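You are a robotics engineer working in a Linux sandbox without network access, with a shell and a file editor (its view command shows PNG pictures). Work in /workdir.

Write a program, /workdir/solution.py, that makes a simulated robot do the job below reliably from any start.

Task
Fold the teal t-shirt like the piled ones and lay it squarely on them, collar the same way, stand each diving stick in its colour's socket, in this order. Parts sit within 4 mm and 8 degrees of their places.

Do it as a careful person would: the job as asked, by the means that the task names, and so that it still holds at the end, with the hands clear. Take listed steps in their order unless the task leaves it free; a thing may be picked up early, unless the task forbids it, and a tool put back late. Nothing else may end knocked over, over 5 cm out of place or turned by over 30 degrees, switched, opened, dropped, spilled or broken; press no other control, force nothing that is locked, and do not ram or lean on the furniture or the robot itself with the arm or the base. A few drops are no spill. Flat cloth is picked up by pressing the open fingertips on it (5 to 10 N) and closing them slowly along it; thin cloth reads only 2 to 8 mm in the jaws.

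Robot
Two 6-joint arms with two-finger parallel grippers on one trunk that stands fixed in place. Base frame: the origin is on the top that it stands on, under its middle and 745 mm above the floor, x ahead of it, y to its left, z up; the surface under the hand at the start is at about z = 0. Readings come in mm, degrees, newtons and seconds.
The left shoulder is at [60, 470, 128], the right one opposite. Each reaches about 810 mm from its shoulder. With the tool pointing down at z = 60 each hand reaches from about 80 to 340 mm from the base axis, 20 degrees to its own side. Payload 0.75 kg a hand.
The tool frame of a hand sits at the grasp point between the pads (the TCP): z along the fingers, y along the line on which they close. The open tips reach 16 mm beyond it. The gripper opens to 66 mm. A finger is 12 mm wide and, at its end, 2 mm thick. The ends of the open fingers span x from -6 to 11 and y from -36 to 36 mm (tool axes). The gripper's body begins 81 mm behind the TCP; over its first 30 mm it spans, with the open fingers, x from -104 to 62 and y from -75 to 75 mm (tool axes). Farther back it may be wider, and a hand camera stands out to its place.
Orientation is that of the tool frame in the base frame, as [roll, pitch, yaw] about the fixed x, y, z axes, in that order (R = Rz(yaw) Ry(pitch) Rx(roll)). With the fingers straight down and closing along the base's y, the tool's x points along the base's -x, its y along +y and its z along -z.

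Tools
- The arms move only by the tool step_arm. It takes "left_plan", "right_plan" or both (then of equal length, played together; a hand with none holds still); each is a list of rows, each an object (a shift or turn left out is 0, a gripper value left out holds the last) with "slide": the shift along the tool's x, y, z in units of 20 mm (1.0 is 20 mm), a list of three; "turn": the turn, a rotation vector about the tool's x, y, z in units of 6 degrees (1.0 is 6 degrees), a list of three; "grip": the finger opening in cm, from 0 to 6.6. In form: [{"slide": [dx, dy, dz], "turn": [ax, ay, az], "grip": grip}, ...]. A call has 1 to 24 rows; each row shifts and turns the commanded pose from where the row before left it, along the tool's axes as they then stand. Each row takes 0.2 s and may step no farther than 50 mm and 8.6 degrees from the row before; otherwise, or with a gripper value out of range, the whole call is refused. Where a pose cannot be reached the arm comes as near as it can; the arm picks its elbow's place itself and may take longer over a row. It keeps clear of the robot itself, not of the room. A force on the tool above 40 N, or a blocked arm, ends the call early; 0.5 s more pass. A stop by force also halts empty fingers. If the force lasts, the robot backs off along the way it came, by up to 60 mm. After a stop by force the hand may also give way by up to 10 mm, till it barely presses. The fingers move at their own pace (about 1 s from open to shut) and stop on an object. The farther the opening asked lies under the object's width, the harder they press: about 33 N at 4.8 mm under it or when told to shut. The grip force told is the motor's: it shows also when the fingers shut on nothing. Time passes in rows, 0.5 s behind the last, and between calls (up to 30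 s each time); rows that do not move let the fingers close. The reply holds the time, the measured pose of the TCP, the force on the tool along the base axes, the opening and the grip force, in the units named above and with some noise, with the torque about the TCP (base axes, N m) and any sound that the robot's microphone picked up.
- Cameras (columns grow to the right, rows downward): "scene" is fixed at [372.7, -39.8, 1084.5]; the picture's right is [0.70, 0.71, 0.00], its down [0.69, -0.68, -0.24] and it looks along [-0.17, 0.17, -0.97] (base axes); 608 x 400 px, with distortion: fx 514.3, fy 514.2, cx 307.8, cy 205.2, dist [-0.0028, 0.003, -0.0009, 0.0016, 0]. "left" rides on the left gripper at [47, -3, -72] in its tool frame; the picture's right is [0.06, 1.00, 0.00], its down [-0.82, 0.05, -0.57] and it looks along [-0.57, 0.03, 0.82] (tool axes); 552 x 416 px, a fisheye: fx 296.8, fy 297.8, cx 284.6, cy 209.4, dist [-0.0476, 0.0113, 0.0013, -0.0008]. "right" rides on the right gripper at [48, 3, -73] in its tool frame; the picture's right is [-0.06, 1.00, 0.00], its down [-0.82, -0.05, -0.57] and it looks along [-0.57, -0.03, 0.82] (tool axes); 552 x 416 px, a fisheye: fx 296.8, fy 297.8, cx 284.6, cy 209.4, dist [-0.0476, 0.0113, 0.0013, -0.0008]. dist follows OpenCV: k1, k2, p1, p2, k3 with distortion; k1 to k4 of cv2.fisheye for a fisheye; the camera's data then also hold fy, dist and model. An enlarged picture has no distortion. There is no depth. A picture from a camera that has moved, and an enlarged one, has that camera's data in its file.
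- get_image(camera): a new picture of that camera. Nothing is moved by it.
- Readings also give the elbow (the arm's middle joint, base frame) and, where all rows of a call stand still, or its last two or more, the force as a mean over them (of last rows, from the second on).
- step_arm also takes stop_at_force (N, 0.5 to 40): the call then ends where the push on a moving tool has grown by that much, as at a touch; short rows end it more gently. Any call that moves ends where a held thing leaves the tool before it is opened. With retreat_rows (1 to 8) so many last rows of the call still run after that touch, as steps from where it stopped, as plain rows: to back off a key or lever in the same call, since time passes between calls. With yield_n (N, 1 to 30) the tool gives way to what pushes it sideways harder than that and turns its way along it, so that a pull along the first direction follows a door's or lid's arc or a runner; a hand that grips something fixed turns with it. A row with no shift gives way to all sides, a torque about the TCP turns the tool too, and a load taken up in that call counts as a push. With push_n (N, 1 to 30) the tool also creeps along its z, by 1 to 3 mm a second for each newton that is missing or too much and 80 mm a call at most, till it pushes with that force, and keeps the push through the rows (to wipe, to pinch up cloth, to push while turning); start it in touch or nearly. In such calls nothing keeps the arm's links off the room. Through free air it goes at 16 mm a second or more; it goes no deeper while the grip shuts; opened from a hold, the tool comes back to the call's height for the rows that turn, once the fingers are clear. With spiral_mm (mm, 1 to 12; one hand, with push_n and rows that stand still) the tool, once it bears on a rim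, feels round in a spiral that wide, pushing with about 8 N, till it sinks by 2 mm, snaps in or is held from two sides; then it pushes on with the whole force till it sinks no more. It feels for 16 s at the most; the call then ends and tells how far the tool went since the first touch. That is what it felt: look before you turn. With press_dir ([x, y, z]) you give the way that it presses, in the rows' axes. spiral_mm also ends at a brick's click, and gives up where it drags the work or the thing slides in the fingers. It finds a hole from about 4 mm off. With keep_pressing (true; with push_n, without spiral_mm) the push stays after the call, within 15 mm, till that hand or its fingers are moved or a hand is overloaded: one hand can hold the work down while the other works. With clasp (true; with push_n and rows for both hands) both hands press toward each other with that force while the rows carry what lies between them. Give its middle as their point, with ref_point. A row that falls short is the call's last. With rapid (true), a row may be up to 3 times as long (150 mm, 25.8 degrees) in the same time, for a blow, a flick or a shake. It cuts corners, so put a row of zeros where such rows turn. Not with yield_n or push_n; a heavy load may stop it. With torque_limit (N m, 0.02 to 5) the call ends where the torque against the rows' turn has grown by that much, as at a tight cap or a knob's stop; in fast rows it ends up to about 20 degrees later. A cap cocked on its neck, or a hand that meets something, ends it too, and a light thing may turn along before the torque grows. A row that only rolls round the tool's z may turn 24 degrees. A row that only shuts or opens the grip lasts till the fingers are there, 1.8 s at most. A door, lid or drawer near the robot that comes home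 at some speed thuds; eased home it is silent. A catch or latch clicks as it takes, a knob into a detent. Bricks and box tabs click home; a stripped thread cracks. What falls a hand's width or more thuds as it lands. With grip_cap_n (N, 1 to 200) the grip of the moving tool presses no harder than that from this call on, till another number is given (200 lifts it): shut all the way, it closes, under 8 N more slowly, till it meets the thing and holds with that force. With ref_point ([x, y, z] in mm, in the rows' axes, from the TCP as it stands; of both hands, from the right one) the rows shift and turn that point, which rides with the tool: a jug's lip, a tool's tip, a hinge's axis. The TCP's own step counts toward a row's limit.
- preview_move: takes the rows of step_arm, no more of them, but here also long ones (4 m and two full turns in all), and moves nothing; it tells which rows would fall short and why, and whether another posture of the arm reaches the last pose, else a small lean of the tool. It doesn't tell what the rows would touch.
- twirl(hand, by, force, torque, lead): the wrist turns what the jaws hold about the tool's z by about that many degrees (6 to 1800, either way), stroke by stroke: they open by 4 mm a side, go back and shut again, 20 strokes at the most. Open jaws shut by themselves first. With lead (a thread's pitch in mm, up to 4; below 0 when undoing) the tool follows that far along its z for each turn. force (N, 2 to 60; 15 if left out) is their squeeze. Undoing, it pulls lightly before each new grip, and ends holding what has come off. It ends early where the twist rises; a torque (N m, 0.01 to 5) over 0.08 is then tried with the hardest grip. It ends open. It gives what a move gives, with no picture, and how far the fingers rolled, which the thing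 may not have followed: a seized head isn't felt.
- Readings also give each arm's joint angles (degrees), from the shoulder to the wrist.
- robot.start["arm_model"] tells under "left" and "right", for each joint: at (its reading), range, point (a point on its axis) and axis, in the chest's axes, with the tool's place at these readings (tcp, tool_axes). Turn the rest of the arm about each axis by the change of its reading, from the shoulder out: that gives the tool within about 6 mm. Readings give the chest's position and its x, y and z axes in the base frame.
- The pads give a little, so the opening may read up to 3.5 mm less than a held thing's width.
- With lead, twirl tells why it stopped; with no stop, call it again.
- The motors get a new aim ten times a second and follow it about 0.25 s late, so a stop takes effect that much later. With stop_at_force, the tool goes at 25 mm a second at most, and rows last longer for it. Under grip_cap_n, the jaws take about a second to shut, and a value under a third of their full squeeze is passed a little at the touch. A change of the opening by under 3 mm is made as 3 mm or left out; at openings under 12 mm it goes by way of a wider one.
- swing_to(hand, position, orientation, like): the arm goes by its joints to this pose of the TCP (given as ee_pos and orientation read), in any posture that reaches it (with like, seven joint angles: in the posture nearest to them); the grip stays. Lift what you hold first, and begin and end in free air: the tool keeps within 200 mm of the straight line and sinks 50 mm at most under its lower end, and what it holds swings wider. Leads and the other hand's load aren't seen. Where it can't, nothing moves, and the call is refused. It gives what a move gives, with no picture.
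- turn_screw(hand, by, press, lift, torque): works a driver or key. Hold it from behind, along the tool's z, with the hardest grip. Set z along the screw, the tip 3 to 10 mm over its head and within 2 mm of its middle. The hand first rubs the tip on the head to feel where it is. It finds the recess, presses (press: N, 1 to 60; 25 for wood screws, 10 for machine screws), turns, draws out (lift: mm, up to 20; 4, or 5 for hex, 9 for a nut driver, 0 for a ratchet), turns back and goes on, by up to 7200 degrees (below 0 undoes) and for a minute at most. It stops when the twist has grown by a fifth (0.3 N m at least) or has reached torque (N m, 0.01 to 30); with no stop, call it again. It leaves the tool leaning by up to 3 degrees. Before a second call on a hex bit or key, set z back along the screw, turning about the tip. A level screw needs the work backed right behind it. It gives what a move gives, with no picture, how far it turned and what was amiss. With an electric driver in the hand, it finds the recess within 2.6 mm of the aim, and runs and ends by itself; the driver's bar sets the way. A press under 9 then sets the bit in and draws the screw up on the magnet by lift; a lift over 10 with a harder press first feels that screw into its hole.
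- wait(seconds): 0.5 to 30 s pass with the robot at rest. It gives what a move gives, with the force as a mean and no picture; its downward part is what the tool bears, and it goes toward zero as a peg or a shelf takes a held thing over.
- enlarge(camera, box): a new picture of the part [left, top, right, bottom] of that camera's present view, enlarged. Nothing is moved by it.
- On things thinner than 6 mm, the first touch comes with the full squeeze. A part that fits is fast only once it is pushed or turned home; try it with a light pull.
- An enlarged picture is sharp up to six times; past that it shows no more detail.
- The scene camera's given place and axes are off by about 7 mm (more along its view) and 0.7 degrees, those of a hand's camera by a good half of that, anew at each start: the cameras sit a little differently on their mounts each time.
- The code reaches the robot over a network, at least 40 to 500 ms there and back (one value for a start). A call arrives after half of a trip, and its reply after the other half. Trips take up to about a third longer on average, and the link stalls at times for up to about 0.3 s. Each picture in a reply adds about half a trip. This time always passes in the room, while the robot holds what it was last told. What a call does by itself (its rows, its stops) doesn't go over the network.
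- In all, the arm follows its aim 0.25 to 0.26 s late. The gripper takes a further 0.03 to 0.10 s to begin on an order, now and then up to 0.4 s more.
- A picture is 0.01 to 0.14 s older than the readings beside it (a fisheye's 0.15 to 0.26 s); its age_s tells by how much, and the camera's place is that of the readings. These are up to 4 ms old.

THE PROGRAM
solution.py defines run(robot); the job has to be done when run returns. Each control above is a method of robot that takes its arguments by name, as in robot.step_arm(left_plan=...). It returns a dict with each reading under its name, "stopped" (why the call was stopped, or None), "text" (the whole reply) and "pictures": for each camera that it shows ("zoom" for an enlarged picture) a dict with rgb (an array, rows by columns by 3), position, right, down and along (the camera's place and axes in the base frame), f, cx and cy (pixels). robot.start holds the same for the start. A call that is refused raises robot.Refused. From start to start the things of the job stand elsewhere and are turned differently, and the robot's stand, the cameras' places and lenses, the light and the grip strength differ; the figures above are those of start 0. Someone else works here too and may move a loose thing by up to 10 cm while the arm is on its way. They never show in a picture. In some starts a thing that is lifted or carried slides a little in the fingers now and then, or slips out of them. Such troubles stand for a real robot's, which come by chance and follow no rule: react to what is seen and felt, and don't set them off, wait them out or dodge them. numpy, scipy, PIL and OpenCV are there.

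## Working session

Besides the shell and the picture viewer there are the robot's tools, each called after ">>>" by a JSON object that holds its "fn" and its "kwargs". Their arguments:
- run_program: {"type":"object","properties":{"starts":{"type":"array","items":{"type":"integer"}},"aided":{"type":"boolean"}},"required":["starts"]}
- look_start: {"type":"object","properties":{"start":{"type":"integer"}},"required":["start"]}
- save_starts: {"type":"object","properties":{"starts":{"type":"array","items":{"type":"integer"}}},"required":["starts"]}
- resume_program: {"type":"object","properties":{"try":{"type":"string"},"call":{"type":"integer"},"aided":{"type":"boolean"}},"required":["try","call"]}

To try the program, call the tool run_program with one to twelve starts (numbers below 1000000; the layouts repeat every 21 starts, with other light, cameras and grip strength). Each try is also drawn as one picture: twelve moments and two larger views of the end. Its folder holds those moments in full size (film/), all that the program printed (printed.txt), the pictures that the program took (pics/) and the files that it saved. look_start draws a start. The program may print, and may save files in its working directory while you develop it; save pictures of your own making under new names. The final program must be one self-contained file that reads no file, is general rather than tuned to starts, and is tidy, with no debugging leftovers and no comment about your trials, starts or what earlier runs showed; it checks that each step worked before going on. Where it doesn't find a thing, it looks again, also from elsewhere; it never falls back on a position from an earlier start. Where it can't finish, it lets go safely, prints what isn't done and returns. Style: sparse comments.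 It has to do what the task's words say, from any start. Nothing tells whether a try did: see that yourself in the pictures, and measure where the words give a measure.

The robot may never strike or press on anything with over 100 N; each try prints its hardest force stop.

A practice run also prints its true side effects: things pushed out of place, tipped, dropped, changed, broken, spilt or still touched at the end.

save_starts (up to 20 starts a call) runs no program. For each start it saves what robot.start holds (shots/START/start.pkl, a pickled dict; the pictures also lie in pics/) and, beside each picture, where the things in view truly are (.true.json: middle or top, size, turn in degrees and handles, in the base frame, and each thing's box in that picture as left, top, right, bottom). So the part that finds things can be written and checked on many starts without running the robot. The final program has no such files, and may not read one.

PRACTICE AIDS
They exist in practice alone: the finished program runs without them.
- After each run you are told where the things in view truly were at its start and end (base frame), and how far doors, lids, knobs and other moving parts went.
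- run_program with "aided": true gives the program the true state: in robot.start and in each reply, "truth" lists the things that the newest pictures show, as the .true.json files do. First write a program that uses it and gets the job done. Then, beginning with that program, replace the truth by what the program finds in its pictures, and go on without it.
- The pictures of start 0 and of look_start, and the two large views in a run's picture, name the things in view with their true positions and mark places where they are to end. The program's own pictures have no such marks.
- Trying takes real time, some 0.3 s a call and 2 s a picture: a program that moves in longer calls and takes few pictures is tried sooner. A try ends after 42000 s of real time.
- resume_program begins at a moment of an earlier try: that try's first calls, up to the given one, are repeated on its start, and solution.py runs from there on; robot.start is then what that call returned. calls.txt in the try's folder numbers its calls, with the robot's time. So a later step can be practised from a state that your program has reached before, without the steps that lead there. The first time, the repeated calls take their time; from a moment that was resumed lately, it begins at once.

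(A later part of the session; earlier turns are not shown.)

```bash
cd /workdir/dev; cat src/e_shirt.py
```

```text
# ---------------------------------------------------------------- folding the shirt

LENGTH, HALF_WIDTH, DIAGONAL, FLAT_AREA, SMOOTH_AREA = 428.0, 150.0, 405.0, 112000.0, 122000.0
SLEEVE_FOLD, SLEEVE_AT, SLEEVE_BACK, HEM_FOLD, HEM_AT, CREASE = 70.0, 266.0, -20.0, 62.0, 22.0, 208.0
THIN_PINCH, HEM_PINCH, THICK_PINCH, SCOOP, HALF_APART = 26.0, 34.0, 50.0, 35.0, 66.0
FOLD_CORNER, HEM_ON_SLANT = (215, 70), (124, 251)
TIME_ALLOWED, TIME_TO_FOLD = 33000.0, 4000.0
TIME_ALLOWED = 10200.0  #D
ASIDE = vec(250, 330, 280), aim(-40, 90), 66


def roomiest(margins, xs, ys, angles):
    """The frame whose smallest margins are widest."""
    frames = (Frame((x, y), angle) for x, y, angle in itertools.product(xs, ys, angles))
    best = min(frames, key=lambda frame: np.exp(-np.hstack(margins(frame)) / 15).sum())  #D
    roomiest.margins = np.hstack(margins(best)).round().astype(int).tolist()  #D
    return best  #D
    return min(frames, key=lambda frame: np.exp(-np.hstack(margins(frame)) / 15).sum())  #F


def both(frame, s, w, z):
    """Places for the left and the right hand; s, w and z are each one number or one for each hand."""
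    return [at(frame.place(*p[:2]), p[2]) for p in np.broadcast(s, w, z)]


class ShirtJob:
    """Spreads the shirt on its front, folds its sides and its lower half, and turns it over onto the pile."""

    def __init__(self, rig, marks):
        self.rig, self.left, self.right = rig, rig.arms["left"], rig.arms["right"]
        self.deadline = rig.started + TIME_ALLOWED
        rig.move(right=park(rig, "right"))
        self.pile = find_pile(rig)
        self.sticks = vec([p[:2] + (0, d) for p in marks.values() for d in (-60, 0, 60)])
        self.look([(330, -430), (330, -200)])
        self.edge = table_edge(self.shirt.views)
        self.lane = roomiest(self.lane_margins, range(90, 240, 10), range(-440, -100, 10), range(0, 31, 3))
        rig.log('lane', self.lane.origin, self.lane.angle, 'edge', self.edge, roomiest.margins)  #D
        self.bed = roomiest(self.bed_margins, range(360, 480, 10), range(-180, -40, 10), range(70, 91, 5))
        rig.log('bed', self.bed.origin, self.bed.angle, roomiest.margins)  #D
        self.slant = roomiest(self.slant_margins, range(200, 440, 15), range(-560, -300, 15), range(40, 81, 5))
        rig.log('slant', self.slant.origin, self.slant.angle, roomiest.margins)  #D
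        self.hands = Hands(rig, self.pile, self.lane.place(270, 40), self.edge)
        self.lead, self.hem_near, self.draws, self.sleeves = None, None, 0, vec(0, 0)

    def spare_reach(self, points):
        """How much farther the left hand could pinch; beside the pile it has to stay steep to clear it."""
        ways = vec(points).reshape(-1, 2) - self.left.shoulder[:2]
        distances = norm(ways, axis=1)
        camera = self.left.shoulder[:2] + ways * (1 - 112 / distances)[:, None]
        return np.where(off_pile(self.pile, camera) < 20, 708, 746) - distances

    def spare_for_two(self, body):
        """How much reach the left hand has left when it helps to fold the hem up to the shoulders."""
        return self.spare_reach(body.place(16, 58))[0], 768 - self.left.distance(body.place(385, 58))

    def in_reach(self, places, reach):
        """Places for both hands, shifted as far as the left one needs."""
        way = self.left.shoulder - places[0]
        return places + at(unit(way[:2]), 0) * max(norm(way[:2]) - np.sqrt(reach ** 2 - way[2] ** 2), 0)

    def lane_margins(self, lane):
        """The lane is where the shirt is folded: it starts in the middle of the hem and runs toward the collar."""
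        corners = self.pile.places([(s, w) for s in (0, PILE_LENGTH) for w in (-PILE_WIDTH / 2, PILE_WIDTH / 2)])
        return (self.spare_reach(lane.places([(18, 139), FOLD_CORNER])) + (0, 30), vec(self.spare_for_two(lane)) + 12,
                (norm(lane.places([(5, -140), (5, -100), (5, -60)]) - self.right.shoulder[:2], axis=1).min() - 150) * 2,
                self.edge + vec(5, 30) - lane.places([(410, -60), (320, -230)])[:, 0],
                lane.local(corners)[:, 1].min() - HALF_WIDTH + 5,
                lane.local(self.sticks)[:, 1].min() - HALF_WIDTH,
                off_pile(self.pile, lane.places([(230, 195), (320, 230)])).min() / 2 + 45,
                660 - self.right.distance(lane.place(300, 220)),
                lane.place(20, 132)[0] - 85)

    def bed_margins(self, bed):
        """The bed is where the heap is drawn out into a long bundle: it starts at the bundle's head."""
        head, tail = bed.places([(0, 0), (-410, 0)])
        return (self.spare_reach(head) + 10, off_pile(self.pile, head) - 20, norm(self.sticks - head, axis=1).min() - 25,
                self.edge - 130 - tail[0], self.edge - 50 - head[0], 45 - abs(head[0] - 380) / 5, 30 - head[1] / 10,
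                bed.angle / 2)

    def slant_margins(self, slant):
        """The slant is where the shirt is laid by its diagonal: from a corner of the hem to a point of the neck."""
        neck, hem, hanging, sleeve, tail = slant.places([(DIAGONAL, 0), HEM_ON_SLANT, (0, 265), (420, 170), (-20, 0)])
        return (self.spare_reach([neck, hem]) - (-5, 15), off_pile(self.pile, [neck, hem]) - (25, 45),
                norm(hanging) - 160, hem[0] - 92, self.right.distance(hanging) - 130, self.edge - 15 - neck[0],
                norm(self.sticks - neck, axis=1).min() - 30, off_pile(self.pile, sleeve) / 4 + 40,
                55 - abs(slant.angle - 26 - self.lane.angle) / 2, self.right.distance(tail) - 155)

    def look(self, spots=None):
        rig = self.rig
        if norm(rig.pose("left")[0] - ASIDE[0]) > 40:
            rig.move(left=ASIDE)
        spots = self.lane.places([(60, 20), (300, 110), (280, -130)]) if spots is None else spots
        relief = 5 + PILE_TOP * (off_pile(self.pile, DESK.xy) < -6)
        self.shirt = survey(rig, "right", spots, pick_shirt, relief, [(300, 0), (300, -620), (250, 200), (450, -300)])
        if self.shirt is None:
            raise Trouble("the teal t-shirt was not found")
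        t = rig.truth.get('teal t-shirt')  #D
        if t: rig.log('   TRUE', vec(t['own_corners']).astype(int).tolist(), t['neck'], {k: v for k, v in t.items() if k not in ('own_corners', 'neck', 'name', 'corners', 'centre', 'box')})  #D
        return self.look_at_pile() if off_pile(self.pile, self.shirt.outline).max() < 60 else self.shirt

    def look_at_pile(self):
        """Look straight down the pile's corners, where something may hang over."""
        rig, spots = self.rig, self.pile.places([(15, 100), (15, -100), (PILE_LENGTH, -100), (PILE_LENGTH, 100)])
        relief = PILE_TOP + np.interp(self.pile.local(DESK.xy)[..., 0], (0, PILE_LENGTH), (4, 22))
        rig.move(left=ASIDE)
        views = [look_at(rig, "right", at(spot, PILE_TOP), 400) for spot in spots[1:3]]
        rig.move(right=park(rig, "right"))
        self.shirt = survey(rig, "left", spots, pick_shirt, relief, views=views) or self.shirt
        rig.move(left=ASIDE)
        return self.shirt

    def corners_toward(self, frame, way):
        """The shirt's left and right corner at its near (-1) or far (1) end."""
        return [self.shirt.farthest(vec(way, side) @ frame.axes) for side in (1, -1)]

    def neck_point(self, collar):
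        """The point of the neck from which the shirt comes to lie on its front."""
        self.draws = 0
        return collar.place(0, -NECK_POINT if face_up(self.shirt) else NECK_POINT)

    def draw_out(self):
        """Hang the shirt from a corner and lay it down lengthwise; tells whether the right hand could do so.

        If it cannot get at that corner, the left hand brings it over instead. The shirt comes down trailing on the
        camera's side of the hand: it turns over if it was pinched the other way round, or if the wrist rolls.
        """
        hands, shirt, bed = self.hands, self.shirt, self.bed
        collar = find_collar(shirt, 110, 2.7)
        lead, self.lead = self.lead if collar is None else self.neck_point(collar), None
        if lead is not None and abs(shirt.depth(lead)) < 35:
            peak = shirt.farthest(unit(lead - shirt.middle), norm(shirt.outline - lead, axis=1) < 45)
        else:
            peak = find_peak(shirt)
        out, tail = heading(peak - shirt.middle), bed.place(-410, 0)
        opening, depth = (34, 12) if off_pile(self.pile, shirt.middle) < -50 else (55, 19)
        spot = hands.spot(shirt, peak, depth)
        hand = "right" if hands.gets_at("right", spot, out + 90) or not hands.gets_at("left", spot, out + 90) else "left"
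        options = [hands.attitudes(hand, [spot + UP * 6], [out + flip]) for flip in (0, 180)]
        turn_over = lead is not None and face_up(shirt)
        flipped = options[1][0] - options[0][0] < (40 if turn_over else -8)
        frame = options[int(flipped)][1][0]
        self.rig.log('DRAW OUT', hand, peak, out, 'lead', lead, 'collar', find_collar.best, [round(o[0]) for o in options], 'over', turn_over, 'flipped', flipped)  #D
        hands.pinch(shirt, {hand: (peak, out + 90)}, {hand: frame}, opening, depth)
        if hand == "left":
            hands.carry({"left": [(at(peak, 220), frame)]})
            self.lead = hands.lay_at_refuge("left", 490)
            hands.release(["left"], 45)
            self.look([self.lead, hands.refuge + (0, -80)])
            return False
        toward, roll = self.right.toward(tail), 0
        if lead is not None and flipped != turn_over:
            roll = np.copysign(155, self.rig.joints("right")[[3, 5]].sum())
        hands.carry({"right": [(at(peak, 200), frame), (at(tail, 500), aim(toward, 10, roll))]}, rest=2)
        hands.carry({"right": [(at(tail, 430), aim(toward, 20, roll)),
                               (at(bed.place(-80, 0), 90), aim(bed.angle - 55, 55, roll)),
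                               (at(bed.origin, 30), aim(bed.angle - 45, 65, roll))]}, stride=40)
        hands.release(["right"], 45)
        self.draws, self.lead = self.draws + 1, bed.place(20, 0)
        self.look(bed.places([(-100, 0), (-310, 0)]))
        return True

    def ends_of_bundle(self):
        """Its head, and the corner of its tail that is diagonally opposite when the shirt's back is up."""
        head = self.shirt.farthest(bearing(self.bed.angle))
        return head, self.shirt.farthest(bearing(heading(self.shirt.middle - head) + 36))

    def lay_by_diagonal(self, head, tail):
        """Hang the shirt between a point of its neck and a corner of its hem; laid down sideways, it shows the hem."""
        shirt = self.shirt
        ends = vec([self.hands.spot(shirt, p, 14) for p in (head, tail)])
        span, across = min(norm(ends[0] - ends[1]) - 6, DIAGONAL + 10), heading(head - tail) + 90
        self.rig.log('DIAGONAL', head, tail, span)  #D
        spanned = lambda w, z: both(self.slant, (span, 0), w, z)
        self.hands.transport(shirt, {"left": (head, across), "right": (tail, across)},
                             [[ends + UP * 130, spanned(200, 330), spanned(265, 330)],
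                              [spanned(265, 280), spanned(0, 25)]], 38, 14, 40)
        # Should the hem not show, the same end gets a second chance; after that the ends take turns.
        self.lead = self.slant.place(span + 15 if self.draws == 1 else -15, 0)
        self.hem_near = Frame(self.slant.place(-15, 0), self.slant.angle - 21), 66
        self.look(self.slant.places([(100, 130), (320, 90)]))

    def lay_by_hem(self, hem):
        """Hang the shirt from the corners of its hem and lay it down in the lane."""
        depth = THIN_PINCH / 2 - 2
        half, spot = np.clip(norm(hem[0] - hem[1]) / 2 - depth, 128, 139), self.hands.spot(self.shirt, hem[0], depth)
        if (self.spare_reach(hem[0])[0] < -15 or norm(spot[:2] - hem[0]) > 32
                or not self.hands.gets_at("left", spot, heading(hem[0] - hem[1]) - 90)):
            hem = self.fetch(hem)
        along = heading(hem[0] - hem[1]) - 90
        start = vec([at(self.shirt.inset(p, depth) + bearing(along) * 25, 100) for p in hem])
        self.rig.log('HEM', hem[0], hem[1], norm(hem[0] - hem[1]), 'half', half)  #D
        spanned = lambda s, z: self.in_reach(both(self.lane, s, (half, -half), z), 792)
        lifting = [spanned(s, z) for s, z in ((200, 300), (320, 430), (430, 445), (500, 430))]
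        laying = [spanned(s, z) for s, z in ((500, 290), (420, 230), (80, 50), (18, 22))]
        self.hands.transport(self.shirt, {"left": (hem[0], along), "right": (hem[1], along)},
                             [[start] + lifting, laying], THIN_PINCH, depth, 40)
        self.lead, self.hem_near = None, (Frame(self.lane.place(0, -HALF_WIDTH), self.lane.angle), 110)
        self.look()

    def fetch(self, hem):
        """The right hand takes the hem's left corner to the left hand, if need be onto the pile; returns the hem."""
        shirt, places = self.shirt, DESK.xy[::4, ::4].reshape(-1, 2)
        handy = (self.spare_reach(places) > 30) & (places[:, 0] > 125) & (np.abs(off_pile(self.pile, places) - 8) > 62)
        cost = (norm(places - hem[0], axis=1) + 3 * np.maximum(315 - norm(places - hem[1], axis=1), 0)
                + 2 * np.maximum(shirt.depths[::4, ::4].ravel() + 15, 0) + 1e4 * ~handy)
        to, outward = places[cost.argmin()], unit(unit(hem[0] - hem[1]) + unit(hem[0] - shirt.middle))
        level = PILE_TOP * (off_pile(self.pile, to) < 0)
        self.rig.log('FETCH', hem[0], to - hem[0], 'to', to, level)  #D
        way = [at(hem[0], level + 60), at(to - outward * 70, level + 75), at(to, level + 20)]
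        self.hands.transport(shirt, {"right": (hem[0], heading(outward) + 90)}, [way], 30, 12, 30)
        shirt = self.look([to, shirt.middle, hem[1]])
        corners = shirt.outline[[i for i, _ in shirt.corners(0.45)]]
        gaps = cdist([to + outward * 12, to + unit(hem[1] - to) * min(norm(hem[1] - to), 290)], corners)
        self.rig.log('  fetched', gaps.min(1, initial=np.inf))  #D
        if (gaps.min(1, initial=np.inf) > (45, 90)).any():
            raise Upset("the hem was lost")
        return corners[gaps.argmin(1)]

    def flat_frame(self, hem, skew):
        """The frame of a shirt that lies spread out, with the neck's points at s = LENGTH; else None."""
        middle, square = (hem[0] + hem[1]) / 2, heading(hem[0] - hem[1]) - 90
        collar = find_collar(self.shirt, 150, 4.6, Frame(middle + bearing(square) * (LENGTH - 10), square), 75, 18)
        self.rig.log('collar', collar and (collar.origin, collar.angle, norm(collar.origin - middle), heading(collar.origin - middle)), find_collar.best, 'square', square, 'area', self.shirt.area)  #D
        if collar is None or self.shirt.area < FLAT_AREA or norm(collar.origin - middle) < LENGTH - 48:
            return None
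        axis = heading(collar.origin - middle)
        if (max(abs(wrap(a - axis)) for a in (square, collar.angle)) > skew
                or abs(Frame(middle, axis).local(self.shirt.middle)[1]) > 26):
            return None
        angle = axis + wrap(collar.angle - axis) / 3
        return Frame(collar.origin - bearing(angle) * LENGTH, angle)

    def folds_left(self):
        return (self.deadline - time.time()) / TIME_TO_FOLD

    def spread(self):
        """Returns the frame of the shirt once it lies flat on its front."""
        self.hem_near, drapes, choosy = None, 0, self.folds_left() > 3
        while self.folds_left() > 0:
            hem = self.hem_near and find_hem(self.shirt, *self.hem_near)
            if drapes and self.shirt.area > FLAT_AREA:
                hem = self.corners_toward(self.lane, -1)
            body = hem and self.flat_frame(hem, 11 + 3 * drapes)
            if body: self.rig.log('  body', body.origin, body.angle, 'reach', self.spare_reach(body.place(*FOLD_CORNER)), self.spare_for_two(body), 'face up', face_up(self.shirt))  #D
            if body and (face_up(self.shirt) or choosy and self.shirt.area < SMOOTH_AREA):
                hem, choosy, self.lead = None, False, self.neck_point(Frame(body.place(LENGTH, 0), body.angle))
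            elif body and self.spare_reach(body.place(*FOLD_CORNER))[0] > -75:
                return body
            elif drapes and not body:
                collar = find_collar(self.shirt, 110, 4.2)
                self.rig.log('  any collar', collar and (collar.origin, collar.angle), find_collar.best)  #D
                if collar is not None and (drapes > 1 or abs(wrap(collar.angle - self.lane.angle)) > 60):
                    hem, self.lead = None, self.neck_point(collar)
            elif hem and not drapes and face_up(self.shirt):
                hem, self.lead = None, self.shirt.farthest(bearing(self.slant.angle))
            self.hem_near = hem and (Frame(hem[1], heading(hem[0] - hem[1]) - 90), 130)
            try:
                if hem is None or drapes > 1:
                    self.hem_near, drapes = None, 0
                    if self.draw_out():
                        self.lay_by_diagonal(*self.ends_of_bundle())
                else:
                    drapes += 1
                    self.lay_by_hem(hem)
            except Upset as upset:  #D
                self.rig.log('UPSET', upset)  #D
            except Upset:  #F
                self.look()
        raise Trouble("the t-shirt could not be spread out")

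    def follow(self, body, radius=30, turn=18):
        """The body's frame, moved along with the collar."""
        collar = find_collar(self.shirt, 75, 3.6, Frame(body.place(LENGTH, 0), body.angle), radius, turn)
        self.rig.log('  follow', collar and body.local(collar.origin), collar and collar.angle - body.angle, find_collar.best)  #D
        s, w = body.local(self.shirt.outline).T  #D
        self.rig.log('  sides', [(int(w[abs(s - x) < 8].max()), int(w[abs(s - x) < 8].min())) for x in range(15, 420, 48) if (abs(s - x) < 8).any()], 's', s.min(), s.max())  #D
        if collar is None:
            return body
        angle = collar.angle if abs(wrap(collar.angle - body.angle)) > 18 else body.angle
        return Frame(collar.origin - bearing(angle) * LENGTH, angle)

    def persist(self, step, body):
        """Carry out a step of the folding; it is tried again where the shirt has merely moved or been missed."""
        for _ in range(3):
            area, middle = self.shirt.area, self.shirt.middle
            try:
                return step(body)
            except Upset as upset:  #D
                self.rig.log('UPSET', upset)  #D
            except Upset:  #F
                shift = self.look().middle - middle
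                body = self.follow(Frame(body.origin + shift * (norm(shift) > 30), body.angle), 50, 40)
                if abs(self.shirt.area / area - 1) > 0.22:
                    break
        self.lead = self.neck_point(Frame(body.place(LENGTH, 0), body.angle))
        raise Upset("the folding came undone")

    def fold_in(self, body, side, edge, line, least, height, back):
        """Turn the cloth at a point of the edge over the line w = line, and carry it at least that far past it."""
        depth = THIN_PINCH / 2 - 2
        s, w = body.local(self.hands.spot(self.shirt, edge, depth))
        free = side * (w - line) - THIN_PINCH / 2
        radius, middle = (free + max(free, least)) / 2, line - side * max(least - free, 0) / 2
        self.rig.log('FOLD', side, 'at', s, w, 'line', line, 'free', free, 'to', middle - side * radius)  #D
        arc = [at(body.place(max(s, 28) - back * (1 - share) / 2, middle + side * radius * share), z)
               for share, z in ((0.7, 14 + radius / 2), (0, 14 + radius * 0.75), (-0.7, height + radius * 0.35), (-1, height))]
        self.hands.transport(self.shirt, {"right": (edge, body.angle - side * 90)}, [arc], THIN_PINCH, depth, 28, True)

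    def fold_flaps(self, body, edges, lines, leasts, height, back=0):
        folds = [fold for fold in zip((1, -1), edges, lines, leasts) if fold[0] * (body.local(fold[1])[1] - fold[2]) > 26]
        for fold in folds:
            self.fold_in(body, *fold, height, back)
        if folds:
            self.look(body.places([(95, 0), (325, 0)]))
            body = self.follow(body)
        return body

    def fold_sides(self, body):
        s, w = body.local(self.shirt.outline).T
        middle = np.clip((w[s < s.min() + 100].max() + w[s < s.min() + 100].min()) / 2, -10, 10)
        edges = [self.shirt.farthest(side * body.axes[1], np.abs(s - body.local(corner)[0] - HEM_AT) < 6)
                 for side, corner in zip((1, -1), self.corners_toward(body, -1))]
        self.sleeves = np.maximum(self.sleeves, [(side * w[np.abs(s - SLEEVE_AT - 20) < 8]).max() for side in (1, -1)])
        return self.fold_flaps(body, edges, (middle + HEM_FOLD, middle - HEM_FOLD), (48, 48), 16)

    def fold_sleeves(self, body):
        """The sides have drawn the sleeves inward, so these are carried by the length they had lying flat."""
        s = body.local(self.shirt.outline)[:, 0]
        edges = [self.shirt.farthest(side * body.axes[1], np.abs(s - SLEEVE_AT) < 6) for side in (1, -1)]
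        self.rig.log('  sleeves', self.sleeves)  #D
        lengths = np.maximum(self.sleeves - THIN_PINCH + 2 - SLEEVE_FOLD, 70)
        return self.fold_flaps(body, edges, (SLEEVE_FOLD, -SLEEVE_FOLD), lengths, 20, SLEEVE_BACK)

    def end_grips(self, frame, way, depth):
        """Grips for both hands at the shirt's near (-1) or far (1) end, and the s and w of the pinches."""
        s, w = frame.local(self.shirt.outline).T
        end = w[way * s > (way * s).max() - 55]
        if np.ptp(end) > 90:
            middle, apart = (end.max() + end.min()) / 2, np.clip(np.ptp(end) / 2 - 20, 52, HALF_APART)
            grips = {hand: (self.shirt.farthest(way * frame.axes[0], np.abs(w - middle - side * apart) < 4),
                            frame.angle + 180 * (way > 0))
                     for hand, side in (("left", 1), ("right", -1))}
            s, w = frame.local([self.hands.spot(self.shirt, edge, depth) for edge, _ in grips.values()]).T
            if w[0] - w[1] > 66:
                return grips, s, w
        raise Upset("the shirt's end is not square")

    def swung(self, body, near_end):
        """Where the right hand should draw the near end, so that the shirt swings toward the left hand."""
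        collar, length = body.place(LENGTH, 0), norm(body.place(LENGTH, 0) - near_end)

        def trailing(end):
            return Frame(end.origin - unit(collar - end.origin) * (LENGTH - length), heading(collar - end.origin))

        def margins(end):
            moved, s = trailing(end), LENGTH - length
            drag, aside = norm(collar - end.origin) - length, abs(Frame(near_end, heading(collar - near_end)).local(end.origin)[1])
            return (self.spare_reach(moved.places([(s + 16, 60), (max(s, CREASE) + 20, 66)])),
                    self.spare_for_two(moved)[1] + 10 + s, end.origin[0] - 70, self.right.distance(moved.place(s + 16, -55)) - 160,
                    off_pile(self.pile, moved.places([(x, 84) for x in np.linspace(s, LENGTH, 20)])).min() * 2,
                    drag - 0.35 * aside, 45 - (drag + aside) / 5)

        return trailing(roomiest(margins, near_end[0] + np.arange(-120, 1, 5), near_end[1] + np.arange(-30, 141, 5), [0]))

    def draw_nearer(self, body):
        """Bring the folded shirt within the left hand's reach."""
        for allowed in (12, 20):
            _, s, w = self.end_grips(body, -1, 16)
            short = -min(self.spare_reach(body.place(s[0], w[0]))[0], self.spare_for_two(body)[1] + 6 + max(s[0] - 60, 0))
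            if short < allowed:
                break
            edge = self.shirt.farthest(-body.axes[0], np.abs(body.local(self.shirt.outline)[:, 1] - w.mean()) < 4)
            length, moved = norm(body.place(LENGTH, 0) - edge), self.swung(body, edge)
            self.rig.log('NEARER', s, w, short, 'to', moved.origin, moved.angle, roomiest.margins)  #D
            way = [at(edge + body.axes[0] * 35, length / 6), at(moved.place(LENGTH - length * 0.92 + 30, 0), length / 4),
                   at(moved.place(LENGTH - length + 30, 0), 18)]
            self.hands.transport(self.shirt, {"right": (edge, body.angle)}, [way], 36, 16, 25)
            self.look(moved.places([(95, 0), (325, 0)]))
            body = self.follow(moved, 60)
        return body

    def fold_half(self, body):
        body, depth = self.draw_nearer(body), HEM_PINCH / 2 - 2
        grips, s, w = self.end_grips(body, -1, depth)
        root = s + HEM_PINCH / 2
        run, shift = 2 * (CREASE - root), self.end_grips(body, 1, depth)[2].mean() - w.mean()
        self.rig.log('HALF', s, w, 'to', root + run, 'shift', shift)  #D
        arc = [self.in_reach(both(body, root + run * f, w + shift * f, 24 + run.mean() * z), 778)
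               for f, z in ((0.08, 0.12), (0.28, 0.31), (0.5, 0.38), (0.72, 0.31), (0.92, 0.13), (1, 0))]
        self.hands.transport(self.shirt, grips, [arc], HEM_PINCH, depth, 35, True)
        self.look([body.place(CREASE + 110, 0)])
        return self.follow(body)

    def lay_on_pile(self, body):
        """Hang the folded shirt from its fold and draw it onto the pile."""
        collar = Frame(body.place(LENGTH, 0), body.angle)
        s, w = collar.local(self.shirt.outline).T
        end = w[s < s.min() + 55]
        frame = Frame(collar.origin, collar.angle - heading((200, (end.max() + end.min()) / 2)))
        s, w = frame.local(self.shirt.outline).T
        length, width, depth = -s.min(), np.ptp(w), THICK_PINCH / 2 * np.cos(np.radians(SCOOP))
        self.rig.log('TRANSFER', 'size', length, width, 'angle', frame.angle - collar.angle)  #D
        if abs(length - PILE_LENGTH) > 50 or abs(width - PILE_WIDTH) > 50:
            raise Upset("the folded shirt is out of shape")
        grips, s, w = self.end_grips(frame, -1, depth)
        free, onto = -s - 6, Frame(self.pile.place(-3, 14), self.pile.angle - 3.7)
        top, end = PILE_TOP + free + 45, free + (PILE_LENGTH - length) / 2 + 8
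        lifting = [self.in_reach(both(frame, s + ahead, w, z), 750) for ahead, z in ((35, 75), (80, 175), (100, top))]
        lifting.append(both(onto, 30, w, top))
        laying = [both(onto, end * f, w, PILE_TOP + free * z) for f, z in ((0.2, 0.86), (0.5, 0.58), (0.76, 0.3))]
        laying.append(both(onto, end, w, PILE_TOP + 24))
        ways = [[lifting + [both(onto, start, w, top), both(onto, start, w, PILE_TOP + free + min(start * 0.6, 0))], laying]
                for start in (-25, -5, 15)]
        costs = [self.hands.plan(self.shirt, grips, legs, depth, True, SCOOP)[0] + 25 * i for i, legs in enumerate(ways)]
        self.rig.log('  grips', s, w, 'free', free, 'costs', vec(costs))  #D
        self.hands.transport(self.shirt, grips, ways[np.argmin(costs)], THICK_PINCH, depth, 30, True, SCOOP)
        self.look_at_pile()

    def turn_onto_pile(self, body):
        rig = self.rig
        body = self.draw_nearer(body)
        rig.move(right=park(rig, "right"))
        self.pile = self.hands.pile = find_pile(rig, self.pile.place(PILE_LENGTH / 2, 0))
        rig.move(left=ASIDE)
        self.lay_on_pile(body)

    def flaw(self):
        """The worst flaw of the shirt's shape and of its place on the pile; 1 is the limit."""
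        shirt, size = self.shirt, vec(PILE_LENGTH, PILE_WIDTH)
        frame = squared(shirt.outline, self.pile.angle)[0]
        own, placed = frame.local(shirt.outline), self.pile.local(shirt.outline) - (PILE_LENGTH / 2, 0)
        overhang = np.r_[placed.max(0), -placed.min(0)] - np.tile(size / 2, 2)
        collar = find_collar(shirt, 75, 4.2, Frame(frame.origin, frame.angle + 180), 55, 30)
        sun = coloured(shirt.rgb, "yellow") & shirt.mask
        shape = np.inf if collar is None or not face_up(shirt) else vec(
            *np.abs(np.ptp(own, axis=0) - size) / 22, (1 - shirt.area / np.ptp(own, axis=0).prod()) / 0.18,
            abs(frame.local(collar.origin)[1]) / 22, abs(wrap(collar.angle - frame.angle - 180)) / 13,
            abs(frame.local(DESK.xy[sun].mean(0))[1]) / 17, creases(shirt, sun, frame) / 1350)
        place = vec(overhang.max() / 13, -overhang.min() / 22, abs(wrap(frame.angle - self.pile.angle)) / 8)
        self.rig.log('RESULT', 'size', np.ptp(own, axis=0), 'overhang far,left,near,right', overhang, 'angle', frame.angle - self.pile.angle, 'shape l,w,fill,collar,turn,sun,crease', shape * 100, 'place', place * 100, find_collar.best)  #D
        self.rig.log('   TRUE', self.rig.truth.get('teal t-shirt'), self.rig.truth.get('folded white t-shirt'))  #D
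        for swing, slant in ((-50, 55), (0, 62)): look_at(self.rig, 'left', at(self.pile.place(115, 0), 55), 270, swing, slant, lowest=110); self.rig.log('oblique')  #D
        self.rig.move(left=ASIDE)  #D
        return max(np.max(shape), place.max())

    def run(self):
        """A shirt that ends up untidy is taken off the pile and folded afresh."""
        for attempt in itertools.count():  #D
            self.rig.log('ATTEMPT', attempt)  #D
        while True:  #F
            try:
                body, self.sleeves = self.spread(), vec(0, 0)
                for step in (self.fold_sides, self.fold_sleeves, self.fold_half, self.turn_onto_pile):
                    body = self.persist(step, body)
                if self.flaw() < 1.04 + 0.26 / max(self.folds_left(), 1) and attempt:  #D
                if self.flaw() < 1.04 + 0.26 / max(self.folds_left(), 1):  #F
                    return
                collar = Frame(self.pile.origin, self.pile.angle + 180)
                self.lead = self.neck_point(find_collar(self.shirt, 75, 4.2, collar, 70, 35) or collar)
            except Upset as upset:  #D
                self.rig.log('UPSET', upset)  #D
            except Upset:  #F
                self.look()
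            if self.folds_left() < 0.7:
                raise Trouble("the t-shirt does not lie neatly on the pile")
```

```bash
cd /workdir/dev; cat src/c_sight.py
```

```text
# ---------------------------------------------------------------- seeing the shirts

DESK = Grid((-100, -780), (660, 460), 2.0)
PILE_LENGTH, PILE_WIDTH, PILE_TOP = 229.0, 189.0, 42.0
NECKLINE = (0, 20, 35, 49, 60, 150), (0, 2, 8, 17, 8, -36)
NECK_DEPTH, NECK_POINT = 17.0, 49.0


def mosaic(views, grid, z):
    """Top view pieced together from the steepest sight of each spot, and where there is one."""
    rgb, best = np.zeros((*grid.shape, 3), np.float32), np.full(grid.shape, 0.55)
    for view in views:
        part, seen = view.top(grid, z)
        eye = view.pose()[0]
        steep = seen * (eye[2] - z) / np.hypot(norm(grid.xy - eye[:2], axis=2), eye[2] - z)
        better = steep > best
        rgb[better], best[better] = part[better], steep[better]
    return rgb, best > 0.55


def even(outline, step=2.0):
    """A closed outline, smoothed, counter-clockwise and with evenly spaced points."""
    ring = sum(np.roll(outline, i, 0) for i in (-1, 0, 1)) / 3
    if cv2.contourArea(ring.astype(np.float32), oriented=True) < 0:
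        ring = ring[::-1]
    ring = np.vstack([ring, ring[:1]])
    run = np.r_[0, np.cumsum(norm(np.diff(ring, axis=0), axis=1))]
    return np.column_stack([np.interp(np.arange(0, run[-1], step), run, ring[:, i]) for i in (0, 1)])


class Blob:
    """A thing's outline in a top view."""

    def __init__(self, outline, rgb, seen):
        self.rgb, self.seen, self.mask, self.outline = rgb, seen, DESK.fill(outline), even(outline)
        self.middle, self.area = DESK.xy[self.mask].mean(0), self.mask.sum() * DESK.step ** 2
        inside = cv2.erode(seen.astype(np.uint8), DESK.disc(10)) > 0
        self.cut = outline[~inside[tuple(DESK.pixels(outline).T[::-1])]]
        inner, outer = (cv2.distanceTransform(m.astype(np.uint8), cv2.DIST_L2, 5) for m in (self.mask, ~self.mask))
        self.depths = (inner - outer) * DESK.step

    def depth(self, p):
        return self.depths[tuple(DESK.pixels(p)[::-1])]

    def farthest(self, way, among=None):
        points = self.outline if among is None else self.outline[among]
        reach = points @ way
        middle = np.median(points[reach > reach.max() - 4], 0)
        return points[np.argmin(norm(points - middle, axis=1))]

    def inset(self, p, depth):
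        """The place nearest to p that lies that far inside the outline."""
        places = DESK.xy[self.depths >= min(depth, self.depths.max())]
        distances = norm(places - p, axis=1)
        return places[distances < distances.min() + 1].mean(0)

    def corners(self, bluntest=0.41, size=60):
        """Outline indices of the convex corners, with the share of a disc that each one fills."""
        disc = DESK.disc(size).astype(np.float32)
        cover = cv2.filter2D(self.mask.astype(np.float32), -1, disc / disc.sum())
        share = cover[tuple(DESK.pixels(self.outline).T[::-1])]
        share = sum(np.roll(share, i) for i in range(-2, 3)) / 5 + np.linspace(0, 1e-4, len(share))
        least = np.min([np.roll(share, i) for i in range(-17, 18) if i], 0)
        return [(i, share[i]) for i in np.flatnonzero((share < least) & (share < bluntest))]

    def stretch(self, i, j):
        """The outline from index i on to index j."""
        return np.roll(self.outline, -i, 0)[:(j - i) % len(self.outline) + 1]


def survey(rig, hand, spots, select, z, others=(), views=()):
    """Pictures from above until the thing that select() picks is seen whole; None if it is nowhere."""
    views, spots, others, blob = [v for v in views if v is not None], list(spots), list(others), None
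    for _ in range(10):
        views += [v for v in (look_at(rig, hand, at(spot, np.min(z)), 400) for spot in spots) if v is not None]
        blob = select(views, *mosaic(views, DESK, z))
        if blob is not None and len(blob.cut) > 2 and len(views) < 7:
            spots = [blob.cut[np.argmin(norm(blob.cut - blob.cut.mean(0), axis=1))] + [7 * len(views), 0]]
        elif blob is None and others:
            spots = [others.pop(0)]
        else:
            break
    if blob is not None:
        blob.views, blob.height = views, z
        pickle.dump((np.clip(blob.rgb, 0, 255).astype(np.uint8), blob.outline, rig.truth.get('teal t-shirt'), np.min(z)), open(f's{rig.calls:03d}.pkl', 'wb'))  #D
        rig.log('survey', hand, len(views), 'area', round(blob.area), 'cut', len(blob.cut))  #D
    return blob


def pick_shirt(views, rgb, seen):
    mask = tidy(coloured(rgb, "teal") & seen, DESK, 6, 10)
    blobs = [Blob(o, rgb, seen) for o in DESK.outlines(mask)[:4] if len(o) > 100]
    dark = [b for b in blobs if np.median(rgb[b.mask].max(1)) < 190 and b.middle[0] < 580 and b.area > 2500]
    return dark[0] if dark else None


def revised(shirt, view, z):
    """The shirt's outline brought up to date with a close view of a part of it."""
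    rgb, seen = view.top(DESK, z)
    eye, teal = view.pose()[0], coloured(rgb, "teal")
    seen &= (norm(DESK.xy - eye[:2], axis=2) < 2.2 * (eye[2] - z)) & (teal | (rgb.max(2) > 70))
    outlines = DESK.outlines(tidy(np.where(seen, teal, shirt.mask), DESK, 6, 10))
    return Blob(outlines[0], rgb, seen) if outlines else shirt


def find_peak(shirt):
    """The corner to lift a heap by: a sharp one that stands apart from the others, as the neck's points do."""
    corners = [(shirt.outline[i], share) for i, share in shirt.corners()]

    def merit(corner):
        apart = min([norm(p - corner[0]) for p, _ in corners if p is not corner[0]] + [130])
        return apart / 1200 + norm(corner[0] - shirt.middle) / 1500 - corner[1]

    find_peak.merits = sorted(round(merit(c), 3) for c in corners)[::-1]  #D
    return max(corners, key=merit)[0] if corners else shirt.farthest(vec(1, -1))


def find_hem(shirt, near, slack):
    """The hem's left and right corner: the ends of a long straight edge.

    The frame near tells, within slack, where the right corner is and which way the shirt runs from there.
    """
    best, hem = np.inf, None
    for (i, first), (j, second) in itertools.permutations(shirt.corners(), 2):
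        edge = shirt.stretch(i, j)
        chord = edge[-1] - edge[0]
        bend = np.abs((edge - edge[0]) @ left_of(unit(chord))).max()
        skew, off = abs(wrap(heading(chord) + 90 - near.angle)), norm(edge[-1] - near.origin)
        if 245 < norm(chord) < 328 and bend < 12 + slack / 4 and skew < 12 + slack / 4 and off < slack and shirt.area > 60000:
            cost = off / 60 + (first + second) * 6 + bend / 30 + skew / 40 + abs(norm(chord) - 295) / 40
            if cost < best:
                best, hem = cost, (edge[0], edge[-1])
    return hem


def find_collar(shirt, span, limit, near=None, radius=0.0, turn=0.0):
    """Frame between the neck's two points, facing out of the shirt; None if the outline has no such shape.

    The neckline and the shoulders are matched as far as span to either side, anywhere or close to the frame near.
    """
    w = np.r_[2:62:4, 66:span:8]
    shape = np.tile(np.interp(w, *NECKLINE), 2) + 1j * np.r_[w, -w]
    ring = shirt.outline @ (1, 1j)
    outward = np.angle((np.roll(ring, -25) - np.roll(ring, 25)) / 1j, deg=True)
    i, twist, out = np.mgrid[:len(ring), -12:13:2, -3:4:3].reshape(3, -1)
    angles = outward[i] + twist
    ways = np.exp(1j * np.radians(angles))
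    middles = ring[i] + ways * out
    allowed = np.ones(len(i), bool) if near is None else (
        (abs(middles + ways * NECK_DEPTH - complex(*near.origin)) < radius) & (abs(wrap(angles - near.angle)) < turn))
    points = (middles[allowed, None] + ways[allowed, None] * shape - complex(*DESK.low)) / DESK.step
    costs = np.minimum(np.abs(map_coordinates(shirt.depths, [points.real, points.imag], order=1, cval=8)), 8).mean(1)
    find_collar.best = costs.min(initial=np.inf)  #D
    if costs.min(initial=np.inf) > limit:
        return None
    best = np.flatnonzero(allowed)[costs.argmin()]
    origin = middles[best] + ways[best] * NECK_DEPTH
    return Frame((origin.real, origin.imag), angles[best])


def sun_print(rgb, seen):
    return tidy(coloured(rgb, "yellow") & seen, DESK, 30, 1)


def face_up(shirt):
    return (coloured(shirt.rgb, "yellow") & (shirt.depths > 12)).sum() * DESK.step ** 2 > 1500


def creases(shirt, sun, frame):
    """Area of the narrow shadows on a folded shirt's top, apart from its collar and its print."""
    plain = (shirt.depths > 8) & (frame.local(DESK.xy)[..., 0] > 65) & (cv2.dilate(sun.astype(np.uint8), DESK.disc(14)) == 0)
    green = cv2.GaussianBlur(shirt.rgb[..., 1], (0, 0), 1.0)
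    shade = (cv2.morphologyEx(green, cv2.MORPH_CLOSE, DESK.disc(22)) - green)[plain]
    return (shade > 0.2 * np.median(green[plain])).sum() * DESK.step ** 2


def pick_pile(views, rgb, seen):
    """The pale blob round a yellow print."""
    _, saturation, value = cv2.cvtColor(rgb, cv2.COLOR_RGB2HSV).transpose(2, 0, 1)
    for sun in DESK.outlines(sun_print(rgb, seen))[:3]:
        middle, _, length, width, _ = measure(sun)
        radius = norm(DESK.xy - middle, axis=2)
        about = seen & (radius > 55) & (radius < 110) & ~coloured(rgb, "teal")
        if not 45 < width < length + 1 < 100 or about.sum() < 3000:
            continue
        white, wood = np.percentile(saturation[about], 25), np.median(saturation[seen & (radius > 150)])
        pale = seen & (saturation < (white + wood) / 2) & (value > 0.55 * np.median(value[about]))
        mask = tidy(tidy((pale & (radius < 215)) | (radius < 46), DESK, 4, 16), DESK, 30, 1)
        for outline in DESK.outlines(mask):
            if white < wood - 0.1 and DESK.fill(outline)[radius < 3].all():
                blob = Blob(outline, rgb, seen)
                blob.print = middle
                return blob
    return None


def squared(outline, angle):
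    """Frame at the middle of the near edge of the rectangle that fits an outline, and its length and width."""
    def sides(a):
        s, w = Frame((0, 0), a).local(outline).T
        return np.percentile(s, [6, 90]), np.percentile(w, [10, 90]), s, w

    def misfit(a):
        (near, far), (right, left), s, w = sides(a)
        return np.minimum(np.abs([s - near, s - far, w - right, w - left]).min(0), 8).mean()

    angle = min(angle + np.arange(-30, 30, 0.5), key=misfit)
    (near, far), (right, left), _, _ = sides(angle)
    return Frame(Frame((0, 0), angle).place(near, (right + left) / 2), angle), far - near, left - right


def find_pile(rig, spot=vec(220, 80)):
    """The pile's frame: it starts in the middle of the collar edge and runs toward the fold."""
    for _ in range(4):
        blob = survey(rig, "left", [spot], pick_pile, PILE_TOP - 10, [(220, -60), (200, 220), (350, 80), (250, -220)])
        if blob is None:
            break
        frame, length, width = squared(blob.outline, heading(blob.print - blob.middle))
        rig.log('pile', frame.place(length / 2, 0), frame.angle, length, width, rig.truth.get('folded white t-shirt'))  #D
        if norm(blob.middle - spot) < 70 and abs(length - PILE_LENGTH) < 40 and abs(width - PILE_WIDTH) < 30:
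            return Frame(frame.place(length + 5 - PILE_LENGTH, 0), frame.angle)
        spot = blob.middle + (0, 0 if norm(blob.middle - spot) > 30 else 45)
    raise Trouble("the pile was not found")


def table_edge(views):
    """How far ahead the table ends."""
    strip = Grid((420, -620), (660, -20), 2.0)
    rgb, seen = mosaic(views, strip, 0)
    steps = norm(rgb[4:] - rgb[:-4], axis=2) * (seen[4:] & seen[:-4])
    strength = np.minimum(steps, 60).sum(1) / np.maximum((seen[4:] & seen[:-4]).sum(1), 40)
    return strip.xy[np.argmax(strength) + 2, 0, 0] if strength.max() > 22 else 600.0
```

```bash
cd /workdir/dev; cat src/d_cloth.py src/z_main.py
```

```text
# ---------------------------------------------------------------- handling cloth

DIPS = (-10, 5, 20, 30, 38, 44, 50, 56, 62, 70, 80, 90, 100, 110, 125, 140, 155, 170)
LEANS = vec(list(itertools.product(range(-60, 61, 15), DIPS, range(-80, 81, 20))))
LEAN_FRAMES = vec([aim(twist, dip) @ spin("x", side) for twist, dip, side in LEANS])
TRAIL, COMB = 40.0, 35.0


class Upset(Trouble):
    """The cloth has slipped, or is not where it was seen."""


def off_pile(pile, points):
    s, w = np.moveaxis(pile.local(points), -1, 0)
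    return np.maximum(np.abs(s - PILE_LENGTH / 2) - PILE_LENGTH / 2, np.abs(w) - PILE_WIDTH / 2)


class Hands:
    """Pinches cloth, carries it and lets it go. Places are those of the fingertips.

    A grip is a point of the cloth's edge and the direction along which the fingers are to close.
    """

    def __init__(self, rig, pile, refuge, table_end):
        self.rig, self.pile, self.refuge, self.table_end = rig, pile, refuge, table_end

    def spot(self, shirt, edge, depth):
        """Where to pinch: that far inside the edge, clear of the pile's side and of the table's end."""
        depth = min(depth, shirt.depths.max())
        places, deeper = DESK.xy[shirt.depths >= depth], shirt.depths[shirt.depths >= depth] - depth
        cost = (norm(places - edge, axis=1) + 1.5 * deeper + 120 * (np.abs(off_pile(self.pile, places) - 4) < 18)
                + 60 * (places[:, 0] > self.table_end - 14))
        p = places[(cost < cost.min() + 3) & (norm(places - places[cost.argmin()], axis=1) < 18)].mean(0)
        return at(p, PILE_TOP * (off_pile(self.pile, p) < 0))

    def attitudes(self, hand, path, azimuths, partner=None, last_axis=None, tilt=np.eye(3)):
        """Cost and tool frames of the smoothest clear way along a path that begins with a pinch."""
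        arm, steps, total, before = self.rig.arms[hand], [], None, None
        for i, tips in enumerate(path):
            frames = (np.eye(3) if i else tilt) @ spin("z", azimuths[i]) @ LEAN_FRAMES
            places = tips - frames[..., 2] * TIP
            q, ok = arm.comfortable(places, frames)
            hull = hull_of(places, frames)
            gaps = [arm.room(places, frames) - 8, (hull[..., 2] - PILE_TOP * (off_pile(self.pile, hull) < 12)).min(1)]
            if partner is not None:
                gaps.append((((tips + partner[i]) / 2 - hull) @ unit(partner[i] - tips)).min(1) * 1.5 + 6)
            cost = ((((LEANS - (0, 90, 0)) / (25, 45, 40 if i else 1)) ** 2).sum(1) + 200 * ~ok
                    + 100 * (gaps[0] < 0) + 100 * (gaps[1] < 10) + (np.maximum(22 - vec(gaps), 0) ** 2).sum(0) / 30
                    + np.maximum(42 - q[:, 2], 0) ** 2 / 40)
            if not i:
                above, usable = arm.comfortable(places - frames[..., 2] * 40 + UP * 45, frames)
                cost += 30 * ~usable + np.clip(np.abs(above - q)[:, 3:].max(1) - 20, 0, 40) ** 2 / 50
            if last_axis is not None and i == len(path) - 1:
                cost += 25 * ((frames[..., 2] - last_axis) ** 2).sum(1)
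            keep = np.argsort(cost)[:400]
            state = np.c_[q[keep, 3:] / 35, frames[keep].reshape(-1, 9) * 2]
            sums = total[:, None] + cdist(before, state, "sqeuclidean") if i else np.zeros((1, len(keep)))
            steps.append((frames[keep], sums.argmin(0)))
            total, before = sums.min(0) + cost[keep], state
        chosen, k = [], total.argmin()
        for frames, links in reversed(steps):
            chosen.insert(0, frames[k])
            k = links[k]
        return total.min(), chosen

    def gets_at(self, hand, place, closing):
        return min(self.attitudes(hand, [place + UP * 6], [closing + flip])[0] for flip in (90, -90)) < 100

    def plan(self, shirt, grips, legs, depth, turning, scoop):
        """Cost of a transport, and its legs as poses for each hand; the first of them is the pinch."""
        path, ends = [vec([self.spot(shirt, edge, depth) + UP * (6 + 0.4 * scoop) for edge, _ in grips.values()])], [0, 1]
        for leg in legs:
            for point in vec(leg).reshape(len(leg), -1, 3):
                path += list(np.linspace(path[-1], point, int(norm(point - path[-1], axis=1).max() / 70) + 2)[1:])
            ends.append(len(path))
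        path = vec(path)
        path[1:, :, 2] = np.maximum(path[1:, :, 2], (PILE_TOP + 14) * (off_pile(self.pile, path[1:]) < 25))
        line, onward = heading((path[:, 0] - path[:, -1]).T), heading((path[-1] - path[-3])[0])
        last_axis = aim(onward + 180, 90 - TRAIL)[:, 2] if turning else None
        poses, total = {}, 0
        for k, (hand, (_, closing)) in enumerate(grips.items()):
            partner = path[:, 1 - k] if len(grips) > 1 else None
            tilt = turned(np.cross(at(bearing(closing), 0), UP) * scoop)
            cost, frames = min((self.attitudes(hand, path[:, k], closing + flip + line - line[0], partner, last_axis, tilt)
                                for flip in (90, -90)), key=lambda option: option[0])
            poses[hand], total = [by_tips(p, frame) for p, frame in zip(path[:, k], frames)], total + cost
            self.rig.log('  plan', hand, 'cost', cost, 'far', round(self.rig.arms[hand].distance(path[0, k])), 'dips', [round(np.degrees(np.arcsin(-f[2, 2]))) for f in frames], 'trail', round(np.degrees(np.arcsin(frames[-1][:, 2] @ -at(bearing(onward), 0)))))  #D
        return total, [{hand: poses[hand][i:j] for hand in poses} for i, j in zip(ends, ends[1:])]

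    def transport(self, shirt, grips, legs, opening, depth, stride, turning=False, scoop=0.0):
        """Pinch, follow each leg's waypoints (a place for each hand), and let go.

        Where the cloth is turned over, the fingers trail at the end and comb out the pinched edge.
        To take all layers of a thick fold, they lean by the angle scoop, so that one of them gets under it.
        """
        first, *stages = self.plan(shirt, grips, legs, depth, turning, scoop)[1]
        self.pinch(shirt, grips, {hand: poses[0][1] for hand, poses in first.items()}, opening, depth, 6.6 * (scoop > 0))
        for i, stage in enumerate(stages):
            self.carry({h: [(p + UP * 5 * (i == 0), f) for p, f in poses] for h, poses in stage.items()},
                       stride=stride, rest=3 * (stage is not stages[-1]))
            if turning or stage is stages[-1]:
                self.rig.settle(6, 1, **{hand: poses[-1] for hand, poses in stage.items()})
                self.rig.log('   goal', *[tips_of(p[-1]) for p in stage.values()], 'off', *[self.rig.tips(h) - tips_of(p[-1]) for h, p in stage.items()])  #D
        onward = unit(at(vec(legs[-1][-1]).reshape(-1, 3)[0] - vec(legs[-1][0]).reshape(-1, 3)[0], 0))
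        self.release(list(grips), opening * 0.75, onward * COMB * turning)

    def pinch(self, shirt, grips, frames, opening, depth, thickness=0.0):
        rig, seen = self.rig, {}

        def lowered(hand, cloth):
            frame = frames[hand]
            height = 2 + np.abs(frame[2]) @ (9, opening / 2, 0)
            return by_tips(self.spot(cloth, grips[hand][0], depth) + UP * height, frame)

        if not all(rig.arms[hand].reaches(lowered(hand, shirt)) for hand in grips):
            raise Upset("the cloth lies out of reach")
        for hand in sorted(grips, reverse=True):
            p, frame = lowered(hand, shirt)
            rig.move(**{hand: (p - frame[:, 2] * 40 + UP * 45, frame, opening)}, rest=1)
            seen[hand] = revised(shirt, rig.look(hand), shirt.height)
            rig.log('  hover', hand, rig.joints(hand)[3:], 'edge off', seen[hand].depth(grips[hand][0]), 'shift', (lowered(hand, seen[hand])[0] - p)[:2])  #D
            if seen[hand].depth(grips[hand][0]) > 26 or norm((lowered(hand, seen[hand])[0] - p)[:2]) > 34:
                self.withdraw(list(seen))
                raise Upset("the shirt has been moved")
        empty = list(grips)
        for share in (1, 0.9, 0):
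            poses = {hand: lowered(hand, seen[hand]) for hand in empty}
            rig.move(**{h: [(p + at(-50 * frame[2, 1] * frame[:, 1], 25), frame, opening), (p, frame)]
                        for h, (p, frame) in poses.items()})
            if any(norm(rig.pose(h)[0] - p) > 35 for h, (p, _) in poses.items()):
                rig.state('astray', poses)  #D
                break
            for hand, (p, _) in poses.items():
                rig.log('   want', hand, tips_of(poses[hand]), 'at', rig.tips(hand))  #D
                self.close_on(hand, p, opening)
            empty = [hand for hand in empty if not self.holds(hand) or rig.width(hand) < thickness * share]
            if not empty:
                return
            if share < 1 or not thickness:
                depth, opening = depth + (4 if thickness else 7), min(opening + 14, 60)
            rig.grip(empty, opening, 1)
            rig.move(**{hand: (rig.pose(hand)[0] + UP * 30, frames[hand]) for hand in empty})
        self.release(list(grips), opening)
        raise Upset("the fingers did not take the cloth")

    def close_on(self, hand, goal, opening):
        """Press the open fingertips on the cloth and close them along it."""
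        rig = self.rig
        here, frame = rig.pose(hand)
        off = at(goal - here, 0)
        rows = [row(frame.T @ off * min(1, 15 / (norm(off) + 1e-9)))] + [row()] * (4 + int(abs(here[2] - goal[2]) / 6))
        sinking = -frame[2] * abs(frame[2, 1]) * opening / 12
        rows += [row(sinking + ((-1) ** i, 0, 0), opening=opening * i / 4) for i in (3, 2, 1, 0)]
        done = rig.step({hand: rows}, push_n=6, press_dir=(frame.T @ -UP).tolist())
        rig.state('shut', [hand])  #D
        if not done or rig.last[hand + "_grasp_force"] < 3:
            rig.grip([hand], 0, 1)
            rig.state('shut again', [hand])  #D
        for _ in range(2):
            if rig.last[hand + "_grasp_force"] < 6.5 and 0.9 < rig.width(hand) < 5.5:
                rig.step({hand: [row((1, 0, 0), opening=rig.width(hand)), row((-1, 0, 0), opening=0)]})
                rig.state('shut anew', [hand])  #D

    def holds(self, hand):
        return 0.9 < self.rig.width(hand) < 17

    def carry(self, poses, **options):
        done = self.rig.move(**poses, **options)
        self.rig.state('carried', poses)  #D
        if not done or not all(self.holds(hand) for hand in poses):
            self.put_down(list(poses))
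            raise Upset("the shirt slipped out of the fingers")

    def put_down(self, hands):
        """Lay what still hangs from a hand on the free part of the table, with the held corner drawn out."""
        rig, holding = self.rig, [hand for hand in hands if self.holds(hand)][-1:]
        self.release([hand for hand in hands if hand not in holding], 40)
        for hand in holding:
            if rig.tips(hand)[2] > 150:
                rig.move(**{h: park(rig, h) for h in hands if h != hand})
                self.lay_at_refuge(hand, rig.tips(hand)[2] + 60)
            self.release([hand], 40)

    def lay_at_refuge(self, hand, height):
        """Returns the place where the held corner comes to lie."""
        arm, poses = self.rig.arms[hand], []
        toward, distance = arm.toward(self.refuge), arm.distance(self.refuge)
        for ahead, z, dip in ((60, height, 25), (20, 160, 40), (-110, 45, 55)):
            out = min(distance + ahead, np.sqrt(765 ** 2 - (z - arm.shoulder[2]) ** 2))
            poses.append(by_tips(at(arm.shoulder[:2] + bearing(toward) * out, z), aim(toward, dip)))
        self.rig.move(**{hand: poses})
        return self.rig.tips(hand)[:2]

    def release(self, hands, opening, onward=0):
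        if hands:
            self.rig.grip(hands, opening, 1)
            self.withdraw(hands, onward)

    def withdraw(self, hands, onward=0):
        away = {}
        for hand in hands:
            p, frame = self.rig.pose(hand)
            if self.rig.arms[hand].room(p + onward, frame) > 0:
                p = p + onward
            back = p - frame[:, 2] * 25 + UP * 25
            away[hand] = [(p, frame), (back, frame), (at(back - frame[:, 2] * 30, max(back[2] + 40, 160)), frame, 66)]
        self.rig.move(**away, stride=32)


# ---------------------------------------------------------------- the job

def stand_clear(rig):
    """Open the fingers and take both hands out of the way."""
    for hand in ("right", "left"):
        p, frame = rig.pose(hand)
        if rig.width(hand) < 30:
            rig.grip([hand], 40, 1)
        rig.move(**{hand: [(at(p, max(p[2], 240)), frame), park(rig, hand)]})


def run(robot):
    rig, marks, shirt = Rig(robot), {}, None
    for part in ("t-shirt", "diving sticks"):
        if part != "t-shirt" and time.time() - rig.t0 > 8500: break  #D
        try:
            marks = marks or calibrate(rig)
            if part == "t-shirt":
                shirt = ShirtJob(rig, marks)
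                shirt.run()
            else:
                StickJob(rig, marks, shirt and shirt.pile).run()
        except (Trouble, robot.Refused) as trouble:
            rig.log('TROUBLE', trouble)  #D
            print(f"Not done ({part}): {trouble}")
        except Exception as e:  #D
            import traceback; rig.log(traceback.format_exc()); print('EXC', repr(e)[:100], [(x.name, x.lineno) for x in traceback.extract_tb(e.__traceback__)][-2:])  #D
        stand_clear(rig)
    rig.log('END', [(n, t.get('centre'), t.get('tilt')) for n, t in rig.truth.items()])  #D
```

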